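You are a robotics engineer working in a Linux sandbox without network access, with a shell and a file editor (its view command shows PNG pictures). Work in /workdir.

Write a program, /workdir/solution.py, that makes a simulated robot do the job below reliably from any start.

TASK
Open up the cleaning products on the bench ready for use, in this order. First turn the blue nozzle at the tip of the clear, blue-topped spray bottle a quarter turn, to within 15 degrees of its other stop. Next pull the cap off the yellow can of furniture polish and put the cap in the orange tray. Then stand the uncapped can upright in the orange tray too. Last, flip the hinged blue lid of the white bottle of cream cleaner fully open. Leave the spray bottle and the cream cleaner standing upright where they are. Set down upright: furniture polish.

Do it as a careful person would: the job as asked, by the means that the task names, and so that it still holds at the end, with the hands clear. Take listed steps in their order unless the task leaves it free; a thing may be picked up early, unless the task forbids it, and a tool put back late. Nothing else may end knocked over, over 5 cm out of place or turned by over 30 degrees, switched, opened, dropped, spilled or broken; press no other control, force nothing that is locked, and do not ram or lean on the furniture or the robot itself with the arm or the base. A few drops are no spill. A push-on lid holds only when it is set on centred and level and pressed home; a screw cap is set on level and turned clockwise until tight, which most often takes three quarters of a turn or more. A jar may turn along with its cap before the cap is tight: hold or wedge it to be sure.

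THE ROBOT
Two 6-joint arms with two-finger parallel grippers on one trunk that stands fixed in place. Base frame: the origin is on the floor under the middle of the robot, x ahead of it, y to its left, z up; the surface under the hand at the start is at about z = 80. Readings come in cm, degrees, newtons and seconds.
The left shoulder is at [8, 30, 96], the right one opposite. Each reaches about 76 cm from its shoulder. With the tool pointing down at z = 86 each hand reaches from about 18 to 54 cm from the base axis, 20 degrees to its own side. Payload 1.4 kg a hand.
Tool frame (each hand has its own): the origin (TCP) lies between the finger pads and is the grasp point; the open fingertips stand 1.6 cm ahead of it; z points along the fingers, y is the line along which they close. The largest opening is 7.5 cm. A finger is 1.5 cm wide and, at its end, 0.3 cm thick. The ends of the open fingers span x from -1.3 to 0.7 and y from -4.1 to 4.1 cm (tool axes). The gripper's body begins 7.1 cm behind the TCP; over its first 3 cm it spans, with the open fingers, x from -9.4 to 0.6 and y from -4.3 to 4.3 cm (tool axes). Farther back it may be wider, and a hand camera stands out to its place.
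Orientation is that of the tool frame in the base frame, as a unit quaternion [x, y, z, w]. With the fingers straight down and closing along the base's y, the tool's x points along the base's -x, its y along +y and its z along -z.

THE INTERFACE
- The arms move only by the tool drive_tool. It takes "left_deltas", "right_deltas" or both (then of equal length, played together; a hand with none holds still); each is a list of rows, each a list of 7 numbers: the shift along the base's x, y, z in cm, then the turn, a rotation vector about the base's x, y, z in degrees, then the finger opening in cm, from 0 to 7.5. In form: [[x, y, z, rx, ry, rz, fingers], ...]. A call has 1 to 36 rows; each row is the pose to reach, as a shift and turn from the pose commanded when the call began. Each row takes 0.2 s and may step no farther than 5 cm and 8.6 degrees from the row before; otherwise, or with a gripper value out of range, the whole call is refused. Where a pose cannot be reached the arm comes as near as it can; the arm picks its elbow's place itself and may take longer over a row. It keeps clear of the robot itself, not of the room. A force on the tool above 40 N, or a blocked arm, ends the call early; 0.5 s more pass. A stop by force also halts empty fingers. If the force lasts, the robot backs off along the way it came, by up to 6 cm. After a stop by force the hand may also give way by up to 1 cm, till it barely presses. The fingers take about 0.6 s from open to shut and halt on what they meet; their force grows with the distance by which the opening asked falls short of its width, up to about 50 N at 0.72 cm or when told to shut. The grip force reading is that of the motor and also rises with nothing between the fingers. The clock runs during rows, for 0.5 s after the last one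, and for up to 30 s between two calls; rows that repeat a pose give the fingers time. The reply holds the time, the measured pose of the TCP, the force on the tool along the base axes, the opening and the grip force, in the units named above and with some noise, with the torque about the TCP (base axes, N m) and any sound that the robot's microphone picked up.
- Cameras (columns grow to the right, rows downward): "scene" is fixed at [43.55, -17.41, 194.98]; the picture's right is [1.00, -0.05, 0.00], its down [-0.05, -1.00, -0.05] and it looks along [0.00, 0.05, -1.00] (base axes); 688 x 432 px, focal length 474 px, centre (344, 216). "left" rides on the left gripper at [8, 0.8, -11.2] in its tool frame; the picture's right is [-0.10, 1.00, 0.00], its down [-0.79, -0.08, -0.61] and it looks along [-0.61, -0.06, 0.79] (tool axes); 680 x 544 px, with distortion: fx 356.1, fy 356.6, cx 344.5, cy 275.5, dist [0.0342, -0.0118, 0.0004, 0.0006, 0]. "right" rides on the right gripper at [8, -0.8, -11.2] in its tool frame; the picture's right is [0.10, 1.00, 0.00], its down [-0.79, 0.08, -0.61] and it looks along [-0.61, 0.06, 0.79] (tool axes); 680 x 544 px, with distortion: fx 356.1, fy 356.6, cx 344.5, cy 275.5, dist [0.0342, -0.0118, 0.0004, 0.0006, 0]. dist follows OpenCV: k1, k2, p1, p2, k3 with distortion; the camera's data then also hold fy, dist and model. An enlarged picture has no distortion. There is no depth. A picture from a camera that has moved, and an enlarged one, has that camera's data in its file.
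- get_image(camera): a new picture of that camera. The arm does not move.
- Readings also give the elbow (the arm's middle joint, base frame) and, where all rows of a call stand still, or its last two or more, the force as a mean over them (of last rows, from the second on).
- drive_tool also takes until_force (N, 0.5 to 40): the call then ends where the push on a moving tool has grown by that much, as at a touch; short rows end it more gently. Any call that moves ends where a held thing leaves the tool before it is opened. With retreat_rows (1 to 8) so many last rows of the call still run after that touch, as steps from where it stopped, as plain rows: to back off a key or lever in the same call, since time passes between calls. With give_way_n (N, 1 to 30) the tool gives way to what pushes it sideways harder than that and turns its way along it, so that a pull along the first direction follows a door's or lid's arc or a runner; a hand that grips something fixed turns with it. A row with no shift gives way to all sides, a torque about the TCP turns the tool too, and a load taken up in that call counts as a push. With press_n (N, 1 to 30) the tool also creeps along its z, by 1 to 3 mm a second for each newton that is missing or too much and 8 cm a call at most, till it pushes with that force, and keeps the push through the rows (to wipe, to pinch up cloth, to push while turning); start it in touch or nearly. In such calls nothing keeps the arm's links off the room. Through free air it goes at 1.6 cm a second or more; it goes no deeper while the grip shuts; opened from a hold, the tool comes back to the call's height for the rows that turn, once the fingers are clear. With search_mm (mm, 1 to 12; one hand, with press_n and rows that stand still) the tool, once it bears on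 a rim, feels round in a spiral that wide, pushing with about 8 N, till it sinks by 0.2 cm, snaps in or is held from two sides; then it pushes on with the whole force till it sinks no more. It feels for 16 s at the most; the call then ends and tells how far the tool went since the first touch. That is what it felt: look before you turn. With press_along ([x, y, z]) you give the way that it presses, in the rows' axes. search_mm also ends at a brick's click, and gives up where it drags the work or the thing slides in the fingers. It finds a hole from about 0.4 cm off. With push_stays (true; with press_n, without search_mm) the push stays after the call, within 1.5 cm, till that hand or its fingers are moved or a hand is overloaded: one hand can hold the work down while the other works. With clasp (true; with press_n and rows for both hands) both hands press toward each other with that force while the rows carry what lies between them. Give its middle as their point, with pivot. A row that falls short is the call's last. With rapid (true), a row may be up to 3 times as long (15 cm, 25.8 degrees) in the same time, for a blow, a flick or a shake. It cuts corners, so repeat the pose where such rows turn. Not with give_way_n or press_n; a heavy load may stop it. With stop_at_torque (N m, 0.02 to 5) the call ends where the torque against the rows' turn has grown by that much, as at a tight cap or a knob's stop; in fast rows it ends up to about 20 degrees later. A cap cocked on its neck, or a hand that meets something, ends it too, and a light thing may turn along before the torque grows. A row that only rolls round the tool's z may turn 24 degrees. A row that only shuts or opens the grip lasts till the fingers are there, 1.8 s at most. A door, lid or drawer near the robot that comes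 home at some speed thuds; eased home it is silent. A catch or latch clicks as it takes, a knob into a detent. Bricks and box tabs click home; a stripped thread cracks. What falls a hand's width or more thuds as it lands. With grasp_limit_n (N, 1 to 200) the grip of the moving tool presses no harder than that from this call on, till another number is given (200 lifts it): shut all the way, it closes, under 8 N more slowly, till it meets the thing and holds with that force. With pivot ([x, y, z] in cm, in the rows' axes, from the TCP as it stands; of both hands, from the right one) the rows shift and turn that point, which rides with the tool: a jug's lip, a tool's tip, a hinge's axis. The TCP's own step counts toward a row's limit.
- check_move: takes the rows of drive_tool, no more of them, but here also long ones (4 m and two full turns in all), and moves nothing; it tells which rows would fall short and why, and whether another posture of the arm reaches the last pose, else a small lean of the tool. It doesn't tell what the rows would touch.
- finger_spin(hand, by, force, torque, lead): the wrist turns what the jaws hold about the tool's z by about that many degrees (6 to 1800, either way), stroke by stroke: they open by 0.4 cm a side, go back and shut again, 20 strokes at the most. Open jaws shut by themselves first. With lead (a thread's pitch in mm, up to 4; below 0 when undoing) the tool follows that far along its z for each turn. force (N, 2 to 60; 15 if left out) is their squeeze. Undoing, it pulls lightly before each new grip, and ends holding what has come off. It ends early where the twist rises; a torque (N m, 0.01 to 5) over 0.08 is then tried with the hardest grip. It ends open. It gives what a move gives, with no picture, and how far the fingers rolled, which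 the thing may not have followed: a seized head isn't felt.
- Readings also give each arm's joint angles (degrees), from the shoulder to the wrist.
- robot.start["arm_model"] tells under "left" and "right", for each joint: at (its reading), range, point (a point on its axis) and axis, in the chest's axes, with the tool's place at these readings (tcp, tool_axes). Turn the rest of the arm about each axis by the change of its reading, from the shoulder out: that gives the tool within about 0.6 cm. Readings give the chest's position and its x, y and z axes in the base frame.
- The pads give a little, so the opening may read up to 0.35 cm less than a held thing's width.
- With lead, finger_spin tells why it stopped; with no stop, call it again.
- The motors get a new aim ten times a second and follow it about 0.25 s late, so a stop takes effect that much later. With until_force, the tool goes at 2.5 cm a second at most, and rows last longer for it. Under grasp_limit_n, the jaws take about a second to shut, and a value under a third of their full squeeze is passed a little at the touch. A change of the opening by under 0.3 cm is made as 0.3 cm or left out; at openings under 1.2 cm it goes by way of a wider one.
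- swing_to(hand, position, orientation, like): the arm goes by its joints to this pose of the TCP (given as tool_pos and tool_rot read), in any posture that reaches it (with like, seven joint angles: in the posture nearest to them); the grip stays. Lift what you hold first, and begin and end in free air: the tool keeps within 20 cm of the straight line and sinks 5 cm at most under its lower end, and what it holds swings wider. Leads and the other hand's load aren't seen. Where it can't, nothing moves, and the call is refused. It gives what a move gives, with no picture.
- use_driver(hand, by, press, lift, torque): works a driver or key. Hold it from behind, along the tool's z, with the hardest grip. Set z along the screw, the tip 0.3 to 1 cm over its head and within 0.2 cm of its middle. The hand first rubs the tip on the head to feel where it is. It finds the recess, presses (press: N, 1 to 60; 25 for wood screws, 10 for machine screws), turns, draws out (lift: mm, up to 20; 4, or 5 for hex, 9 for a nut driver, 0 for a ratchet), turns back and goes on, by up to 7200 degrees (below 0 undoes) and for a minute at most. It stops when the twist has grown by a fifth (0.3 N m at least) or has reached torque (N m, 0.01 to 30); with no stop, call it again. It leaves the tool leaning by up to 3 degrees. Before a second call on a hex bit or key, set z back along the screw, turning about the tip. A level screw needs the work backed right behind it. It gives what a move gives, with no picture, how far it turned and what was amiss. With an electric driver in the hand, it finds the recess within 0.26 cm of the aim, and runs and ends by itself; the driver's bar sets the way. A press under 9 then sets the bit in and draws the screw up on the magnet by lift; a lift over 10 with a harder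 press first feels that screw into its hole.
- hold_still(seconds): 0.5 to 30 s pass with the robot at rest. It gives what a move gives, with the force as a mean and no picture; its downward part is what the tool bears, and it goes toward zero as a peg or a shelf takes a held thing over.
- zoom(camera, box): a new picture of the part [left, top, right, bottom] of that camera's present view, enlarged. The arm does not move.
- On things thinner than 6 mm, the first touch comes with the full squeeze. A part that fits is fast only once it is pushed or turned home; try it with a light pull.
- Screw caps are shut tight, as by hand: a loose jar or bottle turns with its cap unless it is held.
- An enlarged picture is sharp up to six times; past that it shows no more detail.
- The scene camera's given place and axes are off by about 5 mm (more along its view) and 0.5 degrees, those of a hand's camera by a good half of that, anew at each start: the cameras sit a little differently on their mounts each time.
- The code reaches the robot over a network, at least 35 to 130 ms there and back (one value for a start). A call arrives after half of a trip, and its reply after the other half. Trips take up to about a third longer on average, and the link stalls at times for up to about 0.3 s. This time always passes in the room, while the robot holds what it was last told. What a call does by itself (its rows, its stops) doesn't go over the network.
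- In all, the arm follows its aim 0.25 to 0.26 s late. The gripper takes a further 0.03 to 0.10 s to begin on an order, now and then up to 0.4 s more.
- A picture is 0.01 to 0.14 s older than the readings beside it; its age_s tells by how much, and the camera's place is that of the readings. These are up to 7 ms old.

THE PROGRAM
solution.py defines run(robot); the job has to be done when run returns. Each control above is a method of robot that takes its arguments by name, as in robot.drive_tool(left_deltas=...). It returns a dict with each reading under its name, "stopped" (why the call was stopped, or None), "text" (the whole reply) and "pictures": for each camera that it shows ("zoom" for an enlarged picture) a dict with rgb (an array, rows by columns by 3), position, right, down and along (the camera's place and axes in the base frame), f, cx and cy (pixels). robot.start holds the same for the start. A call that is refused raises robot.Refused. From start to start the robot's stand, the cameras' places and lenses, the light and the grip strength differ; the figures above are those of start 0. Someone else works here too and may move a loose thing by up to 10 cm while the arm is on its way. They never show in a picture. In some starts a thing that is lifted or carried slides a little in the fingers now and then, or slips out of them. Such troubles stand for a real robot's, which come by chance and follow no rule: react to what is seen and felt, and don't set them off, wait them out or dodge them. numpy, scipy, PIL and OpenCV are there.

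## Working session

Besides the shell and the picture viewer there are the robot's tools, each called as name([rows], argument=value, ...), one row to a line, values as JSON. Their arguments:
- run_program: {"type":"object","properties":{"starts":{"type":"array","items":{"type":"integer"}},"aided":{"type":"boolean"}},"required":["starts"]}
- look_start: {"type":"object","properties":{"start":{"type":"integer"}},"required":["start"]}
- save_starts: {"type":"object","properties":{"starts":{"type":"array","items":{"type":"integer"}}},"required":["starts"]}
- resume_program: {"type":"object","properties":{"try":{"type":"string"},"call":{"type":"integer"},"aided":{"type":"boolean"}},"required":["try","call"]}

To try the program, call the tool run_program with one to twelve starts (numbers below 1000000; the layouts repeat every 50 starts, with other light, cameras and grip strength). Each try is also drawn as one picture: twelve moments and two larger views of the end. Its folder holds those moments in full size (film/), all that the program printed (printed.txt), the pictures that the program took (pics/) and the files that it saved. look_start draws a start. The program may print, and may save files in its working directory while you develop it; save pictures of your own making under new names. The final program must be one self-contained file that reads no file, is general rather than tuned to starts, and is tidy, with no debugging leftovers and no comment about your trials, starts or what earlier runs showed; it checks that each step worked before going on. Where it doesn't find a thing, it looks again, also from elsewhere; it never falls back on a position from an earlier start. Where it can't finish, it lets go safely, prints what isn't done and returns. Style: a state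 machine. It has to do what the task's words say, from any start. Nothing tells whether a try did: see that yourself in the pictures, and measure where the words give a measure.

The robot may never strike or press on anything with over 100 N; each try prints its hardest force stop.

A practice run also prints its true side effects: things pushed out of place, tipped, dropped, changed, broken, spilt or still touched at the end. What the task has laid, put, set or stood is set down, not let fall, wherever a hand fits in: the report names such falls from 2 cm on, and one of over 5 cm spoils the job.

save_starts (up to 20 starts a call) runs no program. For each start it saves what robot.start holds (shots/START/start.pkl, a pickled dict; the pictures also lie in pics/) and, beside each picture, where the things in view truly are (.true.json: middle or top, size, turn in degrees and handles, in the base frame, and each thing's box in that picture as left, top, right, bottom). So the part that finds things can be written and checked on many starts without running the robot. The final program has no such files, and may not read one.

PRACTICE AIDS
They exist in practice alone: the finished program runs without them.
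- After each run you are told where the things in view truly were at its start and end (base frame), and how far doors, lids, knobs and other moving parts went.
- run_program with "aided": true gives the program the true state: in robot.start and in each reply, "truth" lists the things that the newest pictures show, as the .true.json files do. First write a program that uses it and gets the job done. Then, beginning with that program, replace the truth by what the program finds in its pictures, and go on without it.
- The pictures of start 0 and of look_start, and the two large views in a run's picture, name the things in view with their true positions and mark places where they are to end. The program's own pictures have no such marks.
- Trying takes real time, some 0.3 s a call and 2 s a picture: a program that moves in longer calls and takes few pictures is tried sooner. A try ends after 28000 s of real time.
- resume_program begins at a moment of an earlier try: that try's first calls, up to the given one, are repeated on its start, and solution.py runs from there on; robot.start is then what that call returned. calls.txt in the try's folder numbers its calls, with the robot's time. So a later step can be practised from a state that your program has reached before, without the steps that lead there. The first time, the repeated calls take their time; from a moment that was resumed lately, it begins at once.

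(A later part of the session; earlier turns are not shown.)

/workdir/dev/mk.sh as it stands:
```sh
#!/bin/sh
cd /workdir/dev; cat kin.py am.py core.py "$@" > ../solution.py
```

```bash
cd /workdir/src; wc -l *.py; cat mk.sh; cat a_geo.py
```

```text
   159 a_geo.py
   224 b_vis.py
   101 c_things.py
   256 d_arm.py
    34 e1.py
     2 e2.py
   124 e3.py
    85 e4.py
   149 e5.py
    66 e6.py
     5 e7.py
   147 e8.py
     7 e9.py
   255 e_bench.py
     4 ed.py
   428 f_job.py
   272 f_job_dbg.py
   130 g_main.py
     9 off.py
    16 refit.py
    12 t1.py
    33 t10.py
    21 t11.py
    15 t12.py
    10 t13.py
    14 t14.py
    19 t15.py
    15 t16.py
    25 t17.py
     6 t18.py
    21 t19.py
    10 t2.py
    19 t20.py
    33 t3.py
    25 t4.py
    18 t5.py
    29 t6.py
     8 t7.py
    21 t8.py
    13 t9.py
    11 x0.py
    32 x1.py
    23 x2.py
     8 x3.py
    37 x4.py
     4 x5.py
    26 x6.py
    88 z_dev.py
    37 z_fault.py
  3106 total
#!/bin/sh
cd /workdir/src; cat a_geo.py b_vis.py c_things.py d_arm.py e_bench.py "$@" > ../solution.py; python3 -m pyflakes ../solution.py 2>/dev/null; python3 -m py_compile ../solution.py
"""Open a spray bottle's nozzle, a can of polish and a cream cleaner's flip lid.

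Things are found in the scene camera and measured again with the camera of the hand that
works on them, by fitting their outlines. Each measurement also calibrates that arm's joints.
Lengths are in cm, angles in degrees and forces in newtons, all in the base frame.
"""
import collections
import contextlib
import enum
import itertools

import cv2
import numpy as np
from scipy.linalg import block_diag
from scipy.optimize import least_squares
from scipy.spatial import ConvexHull
from scipy.spatial.distance import cdist
from scipy.spatial.transform import Rotation

BENCH = 80.0
UP = np.array([0.0, 0.0, 1.0])


class Trouble(Exception):
    """A step did not go as planned."""


# ---------------------------------------------------------------- geometry

def turn(vector):
    """Rotation matrix of a rotation vector."""
    return Rotation.from_rotvec(np.array(vector, float), degrees=True).as_matrix()


def turn_of(matrix):
    """Rotation vector of a rotation matrix."""
    return Rotation.from_matrix(matrix).as_rotvec(degrees=True)


def unit(vector):
    return np.asarray(vector, float) / np.linalg.norm(vector)


def bearing(vector):
    return np.degrees(np.arctan2(vector[1], vector[0]))


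def tilt(start, end):
    """Rotation vector of the least turn from one direction to another."""
    across = np.cross(start, end)
    size = np.linalg.norm(across)
    return across / max(size, 1e-9) * np.degrees(np.arctan2(size, np.dot(start, end)))


def tool(yaw, pitch, roll=0.0):
    """Tool axes for fingers that point toward yaw and pitch below level; at roll 0 the jaws are level."""
    return turn([0, 0, yaw]) @ turn([0, 90 + pitch, 0]) @ turn([0, 0, roll])


def ring(radius, z, count=48):
    angles = np.arange(count) * 2 * np.pi / count
    return np.c_[radius * np.cos(angles), radius * np.sin(angles), np.full(count, z)]


def lathe(*profile):
    return np.vstack([ring(radius, z) for radius, z in profile])


def block(xs, ys, zs):
    return np.array(list(itertools.product(xs, ys, zs)), float)


def slab(profile, half_width):
    return np.array([[x, y, z] for x, z in profile for y in (-half_width, half_width)], float)


def rounded(half_x, half_y, corner, z):
    """Outline of a level rectangle with round corners."""
    arc = ring(corner, z, 16) @ turn([0, 0, 11.25]).T
    return arc + np.sign(arc) * [half_x - corner, half_y - corner, 0]


def beads(*knots):
    """Overlapping spheres (x, y, z, radius) along a chain of such spheres."""
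    knots = np.array(knots, float)
    runs = [np.linspace(a, b, 2 + int(np.linalg.norm((b - a)[:3]) / max(0.6, 0.4 * (a[3] + b[3]))))
            for a, b in zip(knots, knots[1:])]
    return np.vstack(runs or [knots])


def moved(spheres, position, axes):
    return np.c_[spheres[:, :3] @ axes.T + position, spheres[:, 3]]


def gap(first, second):
    """Least distance between two sets of spheres."""
    return (cdist(first[:, :3], second[:, :3]) - first[:, 3:] - second[:, 3]).min()


def choose(options, rate, plenty):
    """Of (bonus, option) pairs, the option with the best sum of bonus and rate; None if no rate is over 1."""
    top, choice = -np.inf, None
    for bonus, option in sorted(options, key=lambda pair: -pair[0]):
        if bonus + plenty <= top:
            break
        value = min(plenty, rate(option))
        if value > 1 and bonus + value > top:
            top, choice = bonus + value, option
    return choice


class Chain:
    """Kinematics of one arm."""
    BENT_ELBOW = 22.0

    def __init__(self, model, chest):
        self.used = [i for i, axis in enumerate(model['axis']) if np.linalg.norm(axis) > 0.5]
        self.at = np.array(model['at'])[self.used]
        self.low, self.high = np.array(model['range'])[self.used].T
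        self.low[2] = self.BENT_ELBOW
        self.points = np.array(model['point'])[self.used] + chest
        self.axes = np.array([unit(model['axis'][i]) for i in self.used])
        self.tcp = np.array(model['tcp']) + chest
        self.tool_axes = Rotation.from_matrix(np.array(model['tool_axes']).T).as_matrix()

    def links(self, joints):
        """Tool position, tool axes, and a point on and the direction of each joint's axis."""
        axes, shift, points, directions = np.eye(3), np.zeros(3), [], []
        for point, axis, step in zip(self.points, self.axes, turn(self.axes * (joints - self.at)[:, None])):
            points.append(axes @ point + shift)
            directions.append(axes @ axis)
            shift = shift + axes @ (point - step @ point)
            axes = axes @ step
        return axes @ self.tcp + shift, axes @ self.tool_axes, np.array(points), np.array(directions)

    def pose(self, joints):
        return self.links(joints)[:2]

    def jacobian(self, joints, point=None):
        """Shift of a point that rides with the tool, and the tool's turn, per degree of each joint."""
        tcp, _, points, directions = self.links(joints)
        return np.vstack([np.radians(np.cross(directions, (tcp if point is None else point) - points)).T, directions.T])

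    def solve(self, position, axes, joints):
        """Joint angles for a pose, from a first guess, and by how much they miss it."""
        weights = np.array([1, 1, 1, 0.35, 0.35, 0.35])
        for _ in range(30):
            now, now_axes = self.pose(joints)
            error = np.r_[position - now, turn_of(axes @ now_axes.T)] * weights
            if np.linalg.norm(error) < 0.005:
                break
            slope = self.jacobian(joints) * weights[:, None]
            step = np.linalg.solve(slope.T @ slope + 1.5e-4 * np.eye(6), slope.T @ error)
            joints = np.clip(joints + step * min(1, 25 / np.abs(step).max()), self.low - 8, self.high + 8)
        return joints, np.linalg.norm(error)

    def margin(self, joints):
        return min((joints - self.low).min(), (self.high - joints).min())
```

```bash
cd /workdir/src; cat b_vis.py
```

```text
# ---------------------------------------------------------------- pictures

def colour_gains(rgb):
    """Factors that take out a camera's colour cast, given that most of the room is grey."""
    pixels = rgb.reshape(-1, 3).astype(np.float32)
    grey = np.median(pixels[np.ptp(pixels, axis=1) < 0.45 * pixels.max(1)], axis=0)
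    return grey.mean() / grey


class View:
    """A picture with its camera's place, and the solids known to stand in front of things."""

    def __init__(self, picture, gains=1.0):
        self.rgb = cv2.GaussianBlur(picture['rgb'].astype(np.float32) * gains, (0, 0), 1.0)
        self.axes = np.array([picture['right'], picture['down'], picture['along']], float)
        self.origin = np.array(picture['position'], float)
        self.focal = np.array([picture['f'], picture.get('fy', picture['f'])], float)
        self.centre = np.array([picture['cx'], picture['cy']], float)
        self.size = np.array(self.rgb.shape[1::-1], float)
        self.screens = []

    def carry(self, old, new):
        """Move the camera along with a frame that goes from one pose to another."""
        change = new[1] @ old[1].T
        self.origin = new[0] + change @ (self.origin - old[0])
        self.axes = self.axes @ change.T
        return self

    def pixel(self, points):
        local = (np.asarray(points) - self.origin) @ self.axes.T
        return self.centre + self.focal * local[..., :2] / np.maximum(local[..., 2:], 1.0)

    def ray(self, pixels):
        flat = (np.asarray(pixels, float) - self.centre) / self.focal
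        return np.concatenate([flat, np.ones(flat.shape[:-1] + (1,))], -1) @ self.axes

    def depth(self, point):
        return (point - self.origin) @ self.axes[2]

    def scale(self, point):
        return self.focal[0] / self.depth(point)

    def at_height(self, pixels, z):
        rays = self.ray(pixels)
        return self.origin + rays * (z - self.origin[2]) / rays[..., 2:]

    def box(self, points, spare):
        """Zoom box that shows these points, with so many cm to spare around them."""
        pixels = self.pixel(points)
        low, high = pixels.min(0), pixels.max(0)
        half = (high - low) / 2 + spare * self.scale(np.mean(points, 0))
        half = self.size * np.clip((half / self.size).max(), 1 / 12, 1 / 2)
        middle = np.clip((low + high) / 2, half, self.size - half)
        return [int(edge) for edge in (*(middle - half), *(middle + half))]

    def shows(self, points):
        """The share of the box around these points that lies in the picture."""
        pixels = self.pixel(points)
        return np.prod(np.ptp(np.clip(pixels, 0, self.size), axis=0) / np.ptp(pixels, axis=0))

    def tint(self, colour):
        """How strongly each pixel shows a colour, and where it does so clearly."""
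        r, g, b = self.rgb.transpose(2, 0, 1)
        if colour == 'blue':
            score = b - g
            return score, (score > 0.16 * b + 4) & (b > 1.15 * r)
        if colour == 'yellow':
            score = 1.5 * np.maximum(np.minimum(g, r) - b - 0.24 * np.abs(r - b), 0)
            return score, (score > 0.16 * r + 4) & (g < 1.05 * r)
        score = r - (g + b) / 2
        return score, (score > 0.42 * r + 6) & (g < 0.56 * r)

    def sample(self, colour, points):
        """Whether the picture shows a colour at each of these points."""
        pixels = np.clip(self.pixel(points), 0, self.size - 1).astype(int)
        return self.tint(colour)[1][pixels[..., 1], pixels[..., 0]]


def patches(mask, least):
    """Pixel coordinates of each connected patch of a mask, largest first."""
    _, labels, stats, _ = cv2.connectedComponentsWithStats(mask.astype(np.uint8))
    order = 1 + np.argsort(-stats[1:, cv2.CC_STAT_AREA])
    return [np.argwhere(labels == k)[:, ::-1] + 0.5 for k in order if stats[k, cv2.CC_STAT_AREA] >= least]


def pierces(solid, eye, points, reach):
    """Which sight lines meet a convex solid before reach times their way to the points."""
    planes = ConvexHull(solid).equations
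    slopes = (points - eye) @ planes[:, :3].T
    shares = -(planes[:, :3] @ eye + planes[:, 3]) / np.where(np.abs(slopes) < 1e-9, 1e-9, slopes)
    enter = np.where(slopes < 0, shares, -np.inf).max(1)
    leave = np.where(slopes < 0, np.inf, shares).min(1)
    return (enter < leave) & (leave > 0) & (enter < reach)


def find_edges(layers, pixels, normals, span):
    """Offset along each normal to where the first layer falls or the others change, and that edge's strength."""
    steps = np.arange(-span - 3, span + 4, dtype=np.float32)
    probes = (pixels[:, None] - 0.5 + normals[:, None] * steps[:, None]).astype(np.float32)
    profile = cv2.remap(layers, probes[..., 0], probes[..., 1], cv2.INTER_LINEAR, borderMode=cv2.BORDER_REPLICATE)
    change, steps = profile[:, :-2] - profile[:, 2:], steps[1:-1]
    drop = np.maximum(change[..., 0], 0) + np.linalg.norm(change[..., 1:], axis=2)
    near = (drop * np.exp(-0.5 * (steps / span) ** 2))[:, 2:-2].argmax(1)[:, None] + np.arange(5)
    weights = np.take_along_axis(drop, near, 1) ** 2 + 1e-6
    return (weights * steps[near]).sum(1) / weights.sum(1), np.sqrt(weights.max(1))


class Shape:
    """A thing's coloured convex parts and the uncoloured ones that may cover them.

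    A state is (x, y, z, lean about x, lean about y, yaw, angle of the moving part).
    """

    def __init__(self, colour, parts, covers=(), moving=(), hinge=((0, 0, 0), (0, 0, 1)),
                 seams=(), solid=None, plain=0.0, habit=0.0, reach=0.5, enough=0.6):
        self.colour, self.parts, self.covers, self.moving = colour, list(parts), list(covers), list(moving)
        self.pivot, self.axis = np.array(hinge, float)
        self.seams = seams      # the parts whose outline also shows where they lie before another
        self.solid = solid      # how many of the parts are of solid colour, if not all
        self.plain = plain      # how much edges of any colour count
        self.habit = habit      # how much a degree of yaw counts against a fit, where little shows which way it faces
        self.reach = reach      # how far from the outline edges are first looked for
        self.enough = enough    # the share of the outline that has to fit

    @staticmethod
    def axes(state):
        return turn([state[3], state[4], 0]) @ turn([0, 0, state[5]])

    def placed(self, state):
        """The parts and the covers in the base frame."""
        axes, swing = self.axes(state), turn(self.axis * state[6])
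        parts = [(part - self.pivot) @ swing.T + self.pivot for part in self.moving] + self.parts
        return [p @ axes.T + state[:3] for p in parts], [c @ axes.T + state[:3] for c in self.covers]

    def points(self, state):
        return np.vstack(self.placed(state)[0])

    def contour(self, view, state):
        """Samples of the visible outline: the two vertices each lies between, its share, its normal."""
        parts, covers = self.placed(state)
        samples, base = [], 0
        for k, part in enumerate(parts):
            corners = view.pixel(part)
            a = ConvexHull(corners).vertices
            b = np.roll(a, -1)
            sides = corners[b] - corners[a]
            lengths = np.linalg.norm(sides, axis=1)
            ends = np.r_[0, np.cumsum(lengths)]
            along = np.arange(2, ends[-1], max(4, ends[-1] / 300))
            i = np.searchsorted(ends, along) - 1
            shares = ((along - ends[i]) / lengths[i])[:, None]
            normals = sides[i, ::-1] * [1, -1] / lengths[i, None]
            spots = part[a[i]] + shares * (part[b[i]] - part[a[i]])
            pixels, outward = view.pixel(spots), 0.08 * normals @ view.axes[:2]
            seen = ((pixels > 4) & (pixels < view.size - 4)).all(1)
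            for other in parts[:k] + parts[k + 1:]:
                seen &= ~pierces(other, view.origin, spots + outward, 1 if k in self.seams else np.inf)
            for other in covers + view.screens:
                seen &= ~pierces(other, view.origin, spots - outward, 1)
            samples.append(np.c_[base + a[i], base + b[i], shares, normals][seen])
            base += len(part)
        samples = np.vstack(samples)
        return samples[:, 0].astype(int), samples[:, 1].astype(int), samples[:, 2:3], samples[:, 3:]

    def search(self, view, guesses, radius):
        """Slide each guess's silhouette over its colour; the match, the state there and the guess, best first."""
        shrink = min(1.0, 10 / view.scale(guesses[0][:3]))
        mask = view.tint(self.colour)[1].astype(np.float32)
        image = cv2.resize(mask, None, fx=shrink, fy=shrink, interpolation=cv2.INTER_AREA)
        found = []
        for guess in guesses:
            outlines = [view.pixel(part) * shrink for part in self.placed(guess)[0][:self.solid]]
            low, high = np.floor(np.vstack(outlines).min(0)) - 6, np.ceil(np.vstack(outlines).max(0)) + 6
            inside = np.zeros((high - low).astype(int)[::-1], np.uint8)
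            for outline in outlines:
                cv2.fillConvexPoly(inside, cv2.convexHull(((outline - low - 0.5) * 16).astype(np.int32)), 1, shift=4)
            rim = cv2.dilate(inside, np.ones((9, 9))) - inside
            pattern = (inside / inside.sum() - 0.8 * rim / rim.sum()).astype(np.float32)
            pad = max(pattern.shape)
            match = cv2.matchTemplate(np.pad(image, pad), pattern, cv2.TM_CCORR)
            shifts = (np.indices(match.shape)[::-1].transpose(1, 2, 0) - pad - low) / shrink
            match = match - 0.15 * (shifts ** 2).sum(2) / (radius * view.scale(guess[:3])) ** 2
            best = np.unravel_index(match.argmax(), match.shape)
            place = view.origin + view.ray(view.pixel(guess[:3]) + shifts[best]) * view.depth(guess[:3])
            found.append((match[best], np.r_[place, guess[3:]], guess))
        return sorted(found, key=lambda item: -item[0])

    def refine(self, view, state, prior, spread):
        """Pull the outline onto the picture's edges: the state, the share that fits, its covariance."""
        stiffness = np.diag(1 / np.asarray(spread, float) ** 2)
        layers = np.dstack([view.tint(self.colour)[0], self.plain * view.rgb]).astype(np.float32)
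        for reach in np.geomspace(self.reach, 0.09, 7):
            a, b, shares, normals = self.contour(view, state)
            if len(a) < 20 or view.depth(state[:3]) < 6:
                return state, 0.0, None

            def pixels(trial):
                points = self.points(trial)
                return view.pixel(points[a] + shares * (points[b] - points[a]))

            now, span = pixels(state), max(3, int(reach * view.scale(state[:3])))
            offsets, strength = find_edges(layers, now, normals, span)
            trust = np.minimum(1, strength / max(4.0, np.median(strength))) ** 2
            slope = np.array([((pixels(state + e) - now) * normals).sum(1) * 100 for e in np.eye(7) * 0.01]).T
            step = np.zeros(7)
            for width in (1, 0.6, 0.4, 0.3, 0.25):
                weights = trust / (1 + ((offsets - slope @ step) / (width * span)) ** 2) ** 2 / span ** 2
                information = slope.T @ (slope * weights[:, None]) + stiffness
                step = np.linalg.solve(information, slope.T @ (weights * offsets) + stiffness @ (prior - state))
            state = state + step
        misses = (offsets - slope @ step) / max(1.2, 0.05 * view.scale(state[:3]))
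        return state, np.mean(np.exp(-0.5 * misses ** 2) * (trust > 0.1)), np.linalg.inv(information)

    def fit(self, view, guesses, radius, spread, prior=None):
        """The fits that grow out of these guesses, best first; spread is the doubt about the prior, else about each guess."""
        found = self.search(view, guesses, radius)[:14 if prior is None else 4]
        starts = [(state, guess if prior is None else prior) for _, state, guess in found]
        if prior is not None or len(guesses) == 1:
            middle = guesses[0] if prior is None else prior
            shifts = np.vstack([np.zeros(3), ring(self.reach, 0, 6 * (prior is None)) @ view.axes])
            starts += [(middle + np.r_[shift, np.zeros(4)], middle) for shift in shifts]
        return sorted((self.refine(view, *start, spread) for start in starts),
                      key=lambda fit: self.habit * abs(fit[0][5]) - fit[1])
```

```bash
cd /workdir/src; cat c_things.py
```

```text
# ---------------------------------------------------------------- the things

SPRAY_AXIS = np.array([-5.4, 0, 0])
CAN_RADIUS = 2.85
LID_HINGE = np.array([2.0, 0, -0.3])

NOZZLE = np.vstack([rounded(0.75, 0.75, 0.47, -0.9), rounded(0.63, 0.63, 0.43, 0.83), rounded(0.56, 0.56, 0.38, 0.91),
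                    block((-0.67, 0.67), (-0.35, 0.35), [0.79]), block((-0.35, 0.35), (-0.67, 0.67), [0.79])])[:, [2, 0, 1]]
SPRAY = Shape(
    'blue', moving=[NOZZLE], hinge=((0, 0, 0), (-1, 0, 0)),
    parts=[slab([(-1.14, -1.24), (-0.19, -2.66), (-0.81, -3.79), (-2.34, -3.1), (-2.38, -2.0)], 0.52),
           slab([(-0.19, -2.66), (1.0, -3.81), (-0.02, -4.35), (-0.81, -3.79)], 0.52),
           slab([(1.0, -3.81), (1.96, -4.73), (1.45, -5.39), (-0.02, -4.35)], 0.52),
           slab([(1.96, -4.73), (3.98, -6.1), (3.74, -6.51), (1.45, -5.39)], 0.52),
           lathe((1.7, -6.46), (1.7, -4.79), (1.58, -4.64)) + SPRAY_AXIS],
    covers=[slab([(-0.88, 0.8), (-0.88, -1.3), (-2.4, -2.05), (-4.2, -2.9), (-7, -2.7), (-8.3, -0.8), (-4, 0.85)], 1.0),
            lathe((1.6, -4.66), (1.35, -2.8)) + SPRAY_AXIS])
NOZZLE_ALONE = Shape('blue', [], SPRAY.covers, moving=[NOZZLE], hinge=((0, 0, 0), (-1, 0, 0)), reach=0.2)
CAP_SHELL = lathe((2.84, -2.63), (2.76, 2.18), (2.68, 2.45), (2.4, 2.55), (1.2, 2.6))
CAN_WALL = lathe((2.78, -18.4), (2.78, -2.98))
CAPPED_CAN = Shape('yellow', [CAP_SHELL, CAN_WALL], seams=(0, 1), solid=1, plain=0.6, reach=1.3, enough=0.55)
CAN_HEAD = [lathe((2.72, -2.9), (2.3, -1.85), (1.5, -0.8)), lathe((1.53, -0.8), (1.53, -0.5)), lathe((0.78, -0.5), (0.75, 0.7))]
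OPEN_CAN = Shape('yellow', [CAN_WALL, *CAN_HEAD], seams=(0, 1, 2, 3), plain=0.7, reach=0.7, enough=0.45)
CAP = Shape('yellow', [CAP_SHELL], plain=0.2, enough=0.5)
FLIP_TOP = Shape('blue', [lathe((2.0, -1.93), (2.0, -0.5))], hinge=(LID_HINGE, (0, 1, 0)), seams=(1,), habit=0.001,
                 moving=[lathe((1.98, -0.45), (1.98, 0.28), (1.92, 0.41), (1.78, 0.47)),
                         block((-2.35, -1.7), (-0.73, 0.73), (-0.33, -0.06))])
TRAY = Shape('orange', [np.vstack([rounded(13.5, 11.3, 2.2, 0), rounded(13.5, 11.3, 2.2, -0.6), rounded(11.7, 9.5, 2, -5.2)])],
             reach=4.5)
TRAY_WALLS = [np.vstack([block((side * 12.2, side * 13.6), (-11.3, 11.3), [0.4]), block([side * 11.5], (-9.5, 9.5), [-5])])
              for side in (-1, 1)]
TRAY_WALLS += [np.vstack([block((-13.5, 13.5), (side * 10, side * 11.4), [0.4]), block((-11.7, 11.7), [side * 9.3], [-5])])
               for side in (-1, 1)]

SPRAY_BULK = np.vstack([beads((-5.4, 0, -23, 4), (-5.4, 0, -16, 4), (-5.4, 0, -10, 2.2), (-5.4, 0, -3, 1.7)),
                        beads((-10, 0, -0.8, 0.8), (-7, 0, -0.7, 1.3), (-1.9, 0, -0.2, 1.1), (0, 0, 0, 0.9)),
                        beads((-1.4, 0, -2.7, 1), (1.7, 0, -5.05, 0.6), (3.8, 0, -6.3, 0.5))])
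CAN_BULK = beads((0, 0, -17, CAN_RADIUS), (0, 0, -2.3, CAN_RADIUS))
CAP_BULK = np.vstack([beads((0, 0, 0, CAN_RADIUS)), np.c_[ring(1.85, 1.6, 8), np.ones(8)]])
CREAM_BULK = np.vstack([beads((0, y, -19, 2.4), (0, y, -7, 2.4), (0, 0, -1.3, 2)) for y in (-1.7, 1.7)])
TRAY_BULK = np.vstack([beads(*[(*corner, 0.8) for corner in np.vstack([wall, wall[:1]])])
                       for wall in (rounded(12.8, 10.6, 2, -0.8)[::2], rounded(12.2, 10, 2, -3)[::2])])


def standing(height, yaws=(0,)):
    return [np.array([0, 0, BENCH + height, 0, 0, yaw, 0], float) for yaw in yaws]


def leaning(height, lean, headings):
    return [np.r_[0, 0, BENCH + height, lean * turn([0, 0, heading])[:, 1], 0] for heading in headings]


def tumbled(height):
    return standing(height) + leaning(height, 28, range(0, 360, 45)) + leaning(height, 60, range(0, 360, 45))


def stands(state):
    return np.linalg.norm(state[3:5]) < 30


class Thing:
    """What is known of one thing: its shape, the room it takes and where it was last seen."""

    def __init__(self, name, shape, bulk, patch, stances, yaw=0.01, weight=0.0, wobble=1.0):
        self.name, self.shape, self.bulk, self.weight = name, shape, bulk, weight
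        self.patch = patch                       # least and greatest area of its colour in a picture, in cm2
        self.stances = stances                   # lists of states worth trying when looking for it, standing ones first
        self.yaw = yaw                           # how far its yaw may be from the nearest of those
        self.wobble = wobble                     # how many times less sure its lean is than that of other things
        self.height = stances[0][0][2] - BENCH   # of its origin, when it stands
        self.state = self.anchor = None
        self.lost = True

    @property
    def place(self):
        return self.state[:3].copy()

    @property
    def axes(self):
        return Shape.axes(self.state)

    @property
    def stands(self):
        return stands(self.state)

    def spheres(self, state=None):
        state = self.state if state is None else state
        return moved(self.bulk, state[:3], Shape.axes(state))

    def guesses(self, stances, view, pixel):
        """A state for each of these stances, with the middle of its colour at this pixel."""
        stances = [np.r_[stance[:6], 0 if self.state is None else self.state[6]] for stance in stances]
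        middles = [self.shape.points(stance).mean(0) for stance in stances]
        return [stance + np.r_[view.at_height(pixel, middle[2]) - middle, np.zeros(4)]
                for stance, middle in zip(stances, middles)]

    def put(self, state, doubt=0.3):
        """Take it to stand on the bench here; sightings from now on calibrate the arms against that."""
        self.state = np.r_[state[:2], BENCH + self.height, 0, 0, state[5:]]
        self.anchor = (*self.state[:6], doubt, doubt, 0.25, 0.3, 0.3, 5 * doubt)
```

```bash
cd /workdir/src; cat d_arm.py
```

```text
# ---------------------------------------------------------------- the arms

PALM_BULK = np.vstack([beads((x, -3.1, -8.6, 1.5), (x, 3.1, -8.6, 1.5)) for x in (-8, -5.6, -3.2, -0.8)]
                      + [beads((-4.45, 0, -11.5, 3.3), (-4.45, 0, -19, 3.3), (-9, 0, -16.5, 3.6)),
                         beads((0, 0, -11.5, 1.3), (6, 0, -12, 1.3), (8.3, 0, -12, 2.3))])
FINGER_BULK = np.vstack([beads((tip, 0.25, 1.35, 0.25), (waist, 0.4, -1.8, 0.4), (root, 1.1, -6.6, 1.1))
                         for tip, waist, root in ((0.45, 0.3, -0.4), (0, -1.4, -4.4), (-0.4, -3.2, -8.4))])
FINGER_SOLID = np.vstack([block((0.85, -0.7), (-0.15, 0.5), [1.8]), block((0.85, -9.4), (-0.15, 2.3), [-7.1])])
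PALM_SOLID = np.vstack([block((0.6, -9.4), (-4.3, 4.3), (-7.1, -10)), block((-1.5, -12), (-3, 3), [-22])])
WIDE_OPEN = 7.5


class Arm:
    """One arm, steered in the base frame as the scene camera sees it."""
    DRAG = np.array([0.16, 0.45, 0.42, 0.34, 0.24, 0.2])     # how far friction holds each joint back
    NIMBLE = np.array([0.3, 0.1, 0.15, 1, 1, 0.01])          # each joint's part in a small correction
    STIFFNESS = np.array([80.0, 80, 80, 10, 10, 10])         # N m per radian
    PLAY = np.array([0.15, 0.15, 0.15, 0.6, 0.6, 0.6])       # what joint offsets leave unexplained

    def __init__(self, rig, side):
        self.rig, self.side = rig, side
        start = rig.robot.start
        self.model, self.chest = start['arm_model'][side], np.array(start['chest position'])
        self.nominal = self.chain = Chain(self.model, self.chest)
        self.offset = np.zeros(6)      # true minus read joint angles
        self.shift = np.zeros(2)       # where the scene camera has the robot's base
        self.mount = np.zeros(3)       # the camera's error of place, in its own axes
        self.rub = np.zeros(6)         # the way each joint last moved
        self.sightings = {}
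        self.opening = WIDE_OPEN
        self.held = None               # the thing it carries
        self.hold = None               # that thing's origin and axes, in the tool frame
        self.command = self.motors()
        self.lens = View(start['pictures'][side]), self.read_pose()

    def reading(self, name):
        return self.rig.readings[f'{self.side}_{name}']

    def read_pose(self):
        return np.array(self.reading('tool_pos')), Rotation.from_quat(self.reading('tool_rot')).as_matrix()

    def motors(self):
        return self.nominal.solve(*self.read_pose(), np.array(self.reading('joint angles'))[self.chain.used])[0]

    def joints(self):
        return self.motors() + self.offset

    def pose(self):
        return self.chain.pose(self.joints())

    def solve(self, position, axes, guess=None):
        """Joint angles for a pose and their margin to the limits, below zero if out of reach."""
        joints, miss = self.chain.solve(position, axes, np.array([0.0, 20, 90, 0, 90, 0]) if guess is None else guess)
        return joints, self.chain.margin(joints - self.offset) if miss < 0.1 else -1 - miss

    def spheres(self, joints, opening=None):
        """The room that the arm takes: as it is, or else empty and with this opening."""
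        position, axes, points, _ = self.chain.links(joints)
        finger = FINGER_BULK + [0, (self.reading('gripper_width') if opening is None else opening) / 2, 0, 0]
        load = [moved(self.held.bulk, *self.hold)] if self.held and opening is None else []
        hand = np.vstack([PALM_BULK, finger, finger * [1, -1, 1, 1]] + load)
        return np.vstack([moved(hand, position, axes), beads(*np.c_[points[2:5], [4, 3.6, 3.6]])])

    def grips(self):
        """Whether the jaws are shut on something as wide as the can."""
        return self.opening == 0 and 4.6 < self.reading('gripper_width') < 6.4

    def note_hold(self, thing):
        position, axes = self.pose()
        self.hold = axes.T @ (thing.place - position), axes.T @ thing.axes

    def carried(self):
        """The state of what the hand carries."""
        position, axes = self.pose()
        return np.r_[position + axes @ self.hold[0], tilt(UP, axes @ self.hold[1][:, 2]), 0]

    def solids(self):
        """The two fingers and the palm as convex solids."""
        position, axes = self.pose()
        finger = FINGER_SOLID + [0, self.reading('gripper_width') / 2, 0]
        return [solid @ axes.T + position for solid in (finger, finger * [1, -1, 1], PALM_SOLID)]

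    def flex(self, force, joints=None):
        """How far the command has to lead the joints for the tool to exert a force."""
        slope = self.chain.jacobian(self.joints() if joints is None else joints)[:3]
        return np.degrees(np.degrees(slope.T @ force) / 100 / self.STIFFNESS)

    def burden(self):
        """For each joint, from -1 to 1, which way a heavy load pulls it."""
        return np.clip(self.flex(-self.held.weight * UP) / 0.15, -1, 1) if self.held else np.zeros(6)

    def lead(self, path, allowance=1.0):
        """Commands that take the joints along a path, allowing for their present load and for friction.

        Under a heavy load they end by leaving friction to bear part of it, since a command that stays
        far ahead of the arm counts as a blockage.
        """
        now, burden = self.joints(), self.burden()
        drag = self.DRAG * np.where(np.abs(burden) > 0.5, 1.45, allowance)
        ahead, commands = self.command - now, []
        for joints in path:
            rub = np.clip(self.rub + (joints - now) / 0.15, -1, 1)
            ahead = ahead + drag * (rub - self.rub)
            self.rub, now = rub, joints
            commands.append(joints + ahead)
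        if burden.any():
            rub, self.rub = self.rub, np.where(np.abs(burden) > 0.5, burden, self.rub)
            commands += [commands[-1]] * 2 + [commands[-1] + drag * (self.rub - rub)]
        return commands

    def halted(self):
        """The command that a stop leaves, from which a loaded arm has sagged."""
        weight = self.held.weight if self.held and self.grips() else 0
        self.rub = self.burden() * (weight > 0)
        return self.motors() + self.flex(0.65 * weight * UP)

    def trace(self, poses):
        """Joint angles along these poses, from where the arm is."""
        path = [self.joints()]
        for position, axes in poses:
            joints, margin = self.solve(position, axes, path[-1])
            if margin < 0:
                raise Trouble(f'the {self.side} arm does not reach that far')
            path.append(joints)
        return path[1:]

    def follow(self, poses, **options):
        self.rig.drive({self: self.lead(self.trace(poses))}, **options)

    def line(self, position, axes=None, step=2.0, **options):
        """Go straight to a pose, so many cm a row."""
        start, start_axes = self.pose()
        swing = np.zeros(3) if axes is None else turn_of(axes @ start_axes.T)
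        rows = 1 + int(max(np.linalg.norm(position - start) / step, np.linalg.norm(swing) / (2.5 * step)))
        self.follow([(start + (position - start) * t, turn(swing * t) @ start_axes)
                     for t in np.arange(1, rows + 1) / rows], **options)

    def settle(self, position, axes, within=0.15, step=2.0):
        """Go to a pose through free air and work off what friction leaves, mostly with the wrist."""
        self.line(position, axes, step)
        for _ in range(5):
            joints, miss = self.joints(), position - self.pose()[0]
            if np.linalg.norm(miss) < within:
                return
            slope = self.chain.jacobian(joints)[:3] * self.NIMBLE
            nudge = self.NIMBLE * (slope.T @ np.linalg.solve(slope @ slope.T + 4e-4 * np.eye(3), miss))
            self.rig.drive({self: self.lead([joints + nudge], allowance=0.6)})
        if np.linalg.norm(position - self.pose()[0]) > within + 0.6:
            raise Trouble(f'the {self.side} hand does not get to its place')

    def exert(self, force, rows=1):
        """Stay in place against what the hand touches, and push with just this force."""
        self.rub = np.zeros(6)
        self.rig.drive({self: np.linspace(self.command, self.motors() + self.flex(force), rows + 1)[1:]})

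    def grip(self, opening, rows=3, **options):
        """Move the fingers alone; returns the opening they come to."""
        self.opening = opening
        self.rig.drive({self: [self.command] * rows}, **options)
        return self.reading('gripper_width')

    def zoom(self, box=(0, 0, 680, 544)):
        view = self.rig.picture(self.side, list(box))
        view.screens = self.rig.left.solids() + self.rig.right.solids()
        view.origin = view.origin + self.mount @ view.axes
        return view.carry(self.read_pose(), self.pose())

    def camera(self):
        """The hand camera's present place, as a view."""
        lens, pose = self.lens
        self.lens = lens.carry(pose, self.pose()), self.pose()
        return lens

    def look(self, points, spare):
        """An enlarged picture of these points."""
        return self.zoom(self.camera().box(points, spare))

    def align_camera(self):
        """Correct the camera's place by where it shows the open fingertips."""
        view = self.zoom([215, 130, 475, 338])
        position, axes = self.pose()
        tips = np.array([[0.55, -3.92, 1.55], [0.55, 3.92, 1.55]]) @ axes.T + position
        brightness, seen = view.rgb.max(2), []
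        for column, row in view.pixel(tips).astype(int):
            corner = np.maximum([column - 70, row - 70], 0)
            window = brightness[corner[1]:corner[1] + 170, corner[0]:corner[0] + 140]
            dark = patches(window < (np.median(window[:20]) + np.percentile(window, 8)) / 2, 100)
            if not dark:
                return False
            seen.append(corner + dark[0][dark[0][:, 1] <= dark[0][:, 1].min() + 6].mean(0))
        fit = least_squares(lambda shift: (view.pixel(tips - shift @ view.axes) - seen).ravel(), np.zeros(3))
        if np.abs(fit.x).max() > 0.9 or np.abs(fit.fun).max() > 9:
            return False
        self.mount = self.mount + fit.x
        return True

    def calibrate(self, thing, state, covariance):
        """Fit joint offsets and base shift to all sightings so far; returns this one as they now place it."""
        known = np.r_[self.offset, self.shift]
        slope = np.c_[self.chain.jacobian(self.joints(), state[:3]), np.eye(6, 2)]
        error = slope @ known - (state[:6] - thing.anchor[:6])
        self.sightings.setdefault(thing.anchor, []).append((slope, error, covariance[:6, :6] + np.diag(self.PLAY ** 2)))
        information, pull = np.diag(np.r_[np.full(6, 2.5), 1.3, 1.3] ** -2), np.zeros(8)
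        for anchor, group in self.sightings.items():
            slopes, errors, covariances = zip(*group)
            noise = np.kron(np.ones((len(group),) * 2), np.diag(np.square(anchor[6:]))) + block_diag(*covariances)
            weighted = np.linalg.solve(noise, np.vstack(slopes)).T
            information += weighted @ np.vstack(slopes)
            pull += weighted @ np.hstack(errors)
        fitted = np.linalg.solve(information, pull)
        self.offset, self.shift = fitted[:6], fitted[6:]
        self.chain = Chain(self.model, self.chest + [*self.shift, 0])
        return state + np.r_[slope @ (fitted - known), 0]


class Rig:
    """The robot: its latest readings, its two arms and its cameras."""

    def __init__(self, robot):
        self.robot, self.readings = robot, robot.start
        self.gains = {camera: colour_gains(picture['rgb']) for camera, picture in robot.start['pictures'].items()}
        self.left, self.right = Arm(self, 'left'), Arm(self, 'right')
        self.arms = self.left, self.right

    def picture(self, camera, box=None):
        reply = self.robot.get_image(camera=camera) if box is None else self.robot.zoom(camera=camera, box=box)
        if 'left_tool_pos' in reply:
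            self.readings = reply
        return View(reply['pictures'][camera if box is None else 'zoom'], self.gains[camera])

    def overhead(self, box=None):
        return self.picture('scene', box)

    def drive(self, commands, **options):
        """Play lists of joint commands, one row each, split further where a step would be too long."""
        arms = list(commands)
        stretch = 3 if options.get('rapid') else 1
        rows = [np.array([arm.command for arm in arms])]
        for goal in np.stack([commands[arm] for arm in arms], 1):
            pairs = [(arm.nominal.pose(a), arm.nominal.pose(b)) for arm, a, b in zip(arms, rows[-1], goal)]
            size = max(max(np.linalg.norm(a[0] - b[0]) / 4.2, np.linalg.norm(turn_of(a[1] @ b[1].T)) / 7.2) for a, b in pairs)
            rows += list(np.linspace(rows[-1], goal, 2 + int(size / stretch))[1:])
        for first in range(1, len(rows), 36):
            batch, deltas = np.array(rows[first:first + 36]), {}
            for k, arm in enumerate(arms):
                start, start_axes = arm.nominal.pose(arm.command)
                deltas[f'{arm.side}_deltas'] = [np.r_[position - start, turn_of(axes @ start_axes.T), arm.opening].tolist()
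                                                for position, axes in map(arm.nominal.pose, batch[:, k])]
            self.readings = self.robot.drive_tool(**deltas, **options)
            stopped = self.readings['stopped']
            for k, arm in enumerate(arms):
                arm.command = arm.halted() if stopped else batch[-1, k]
            if stopped:
                raise Trouble(f'a move was stopped: {stopped}')
```

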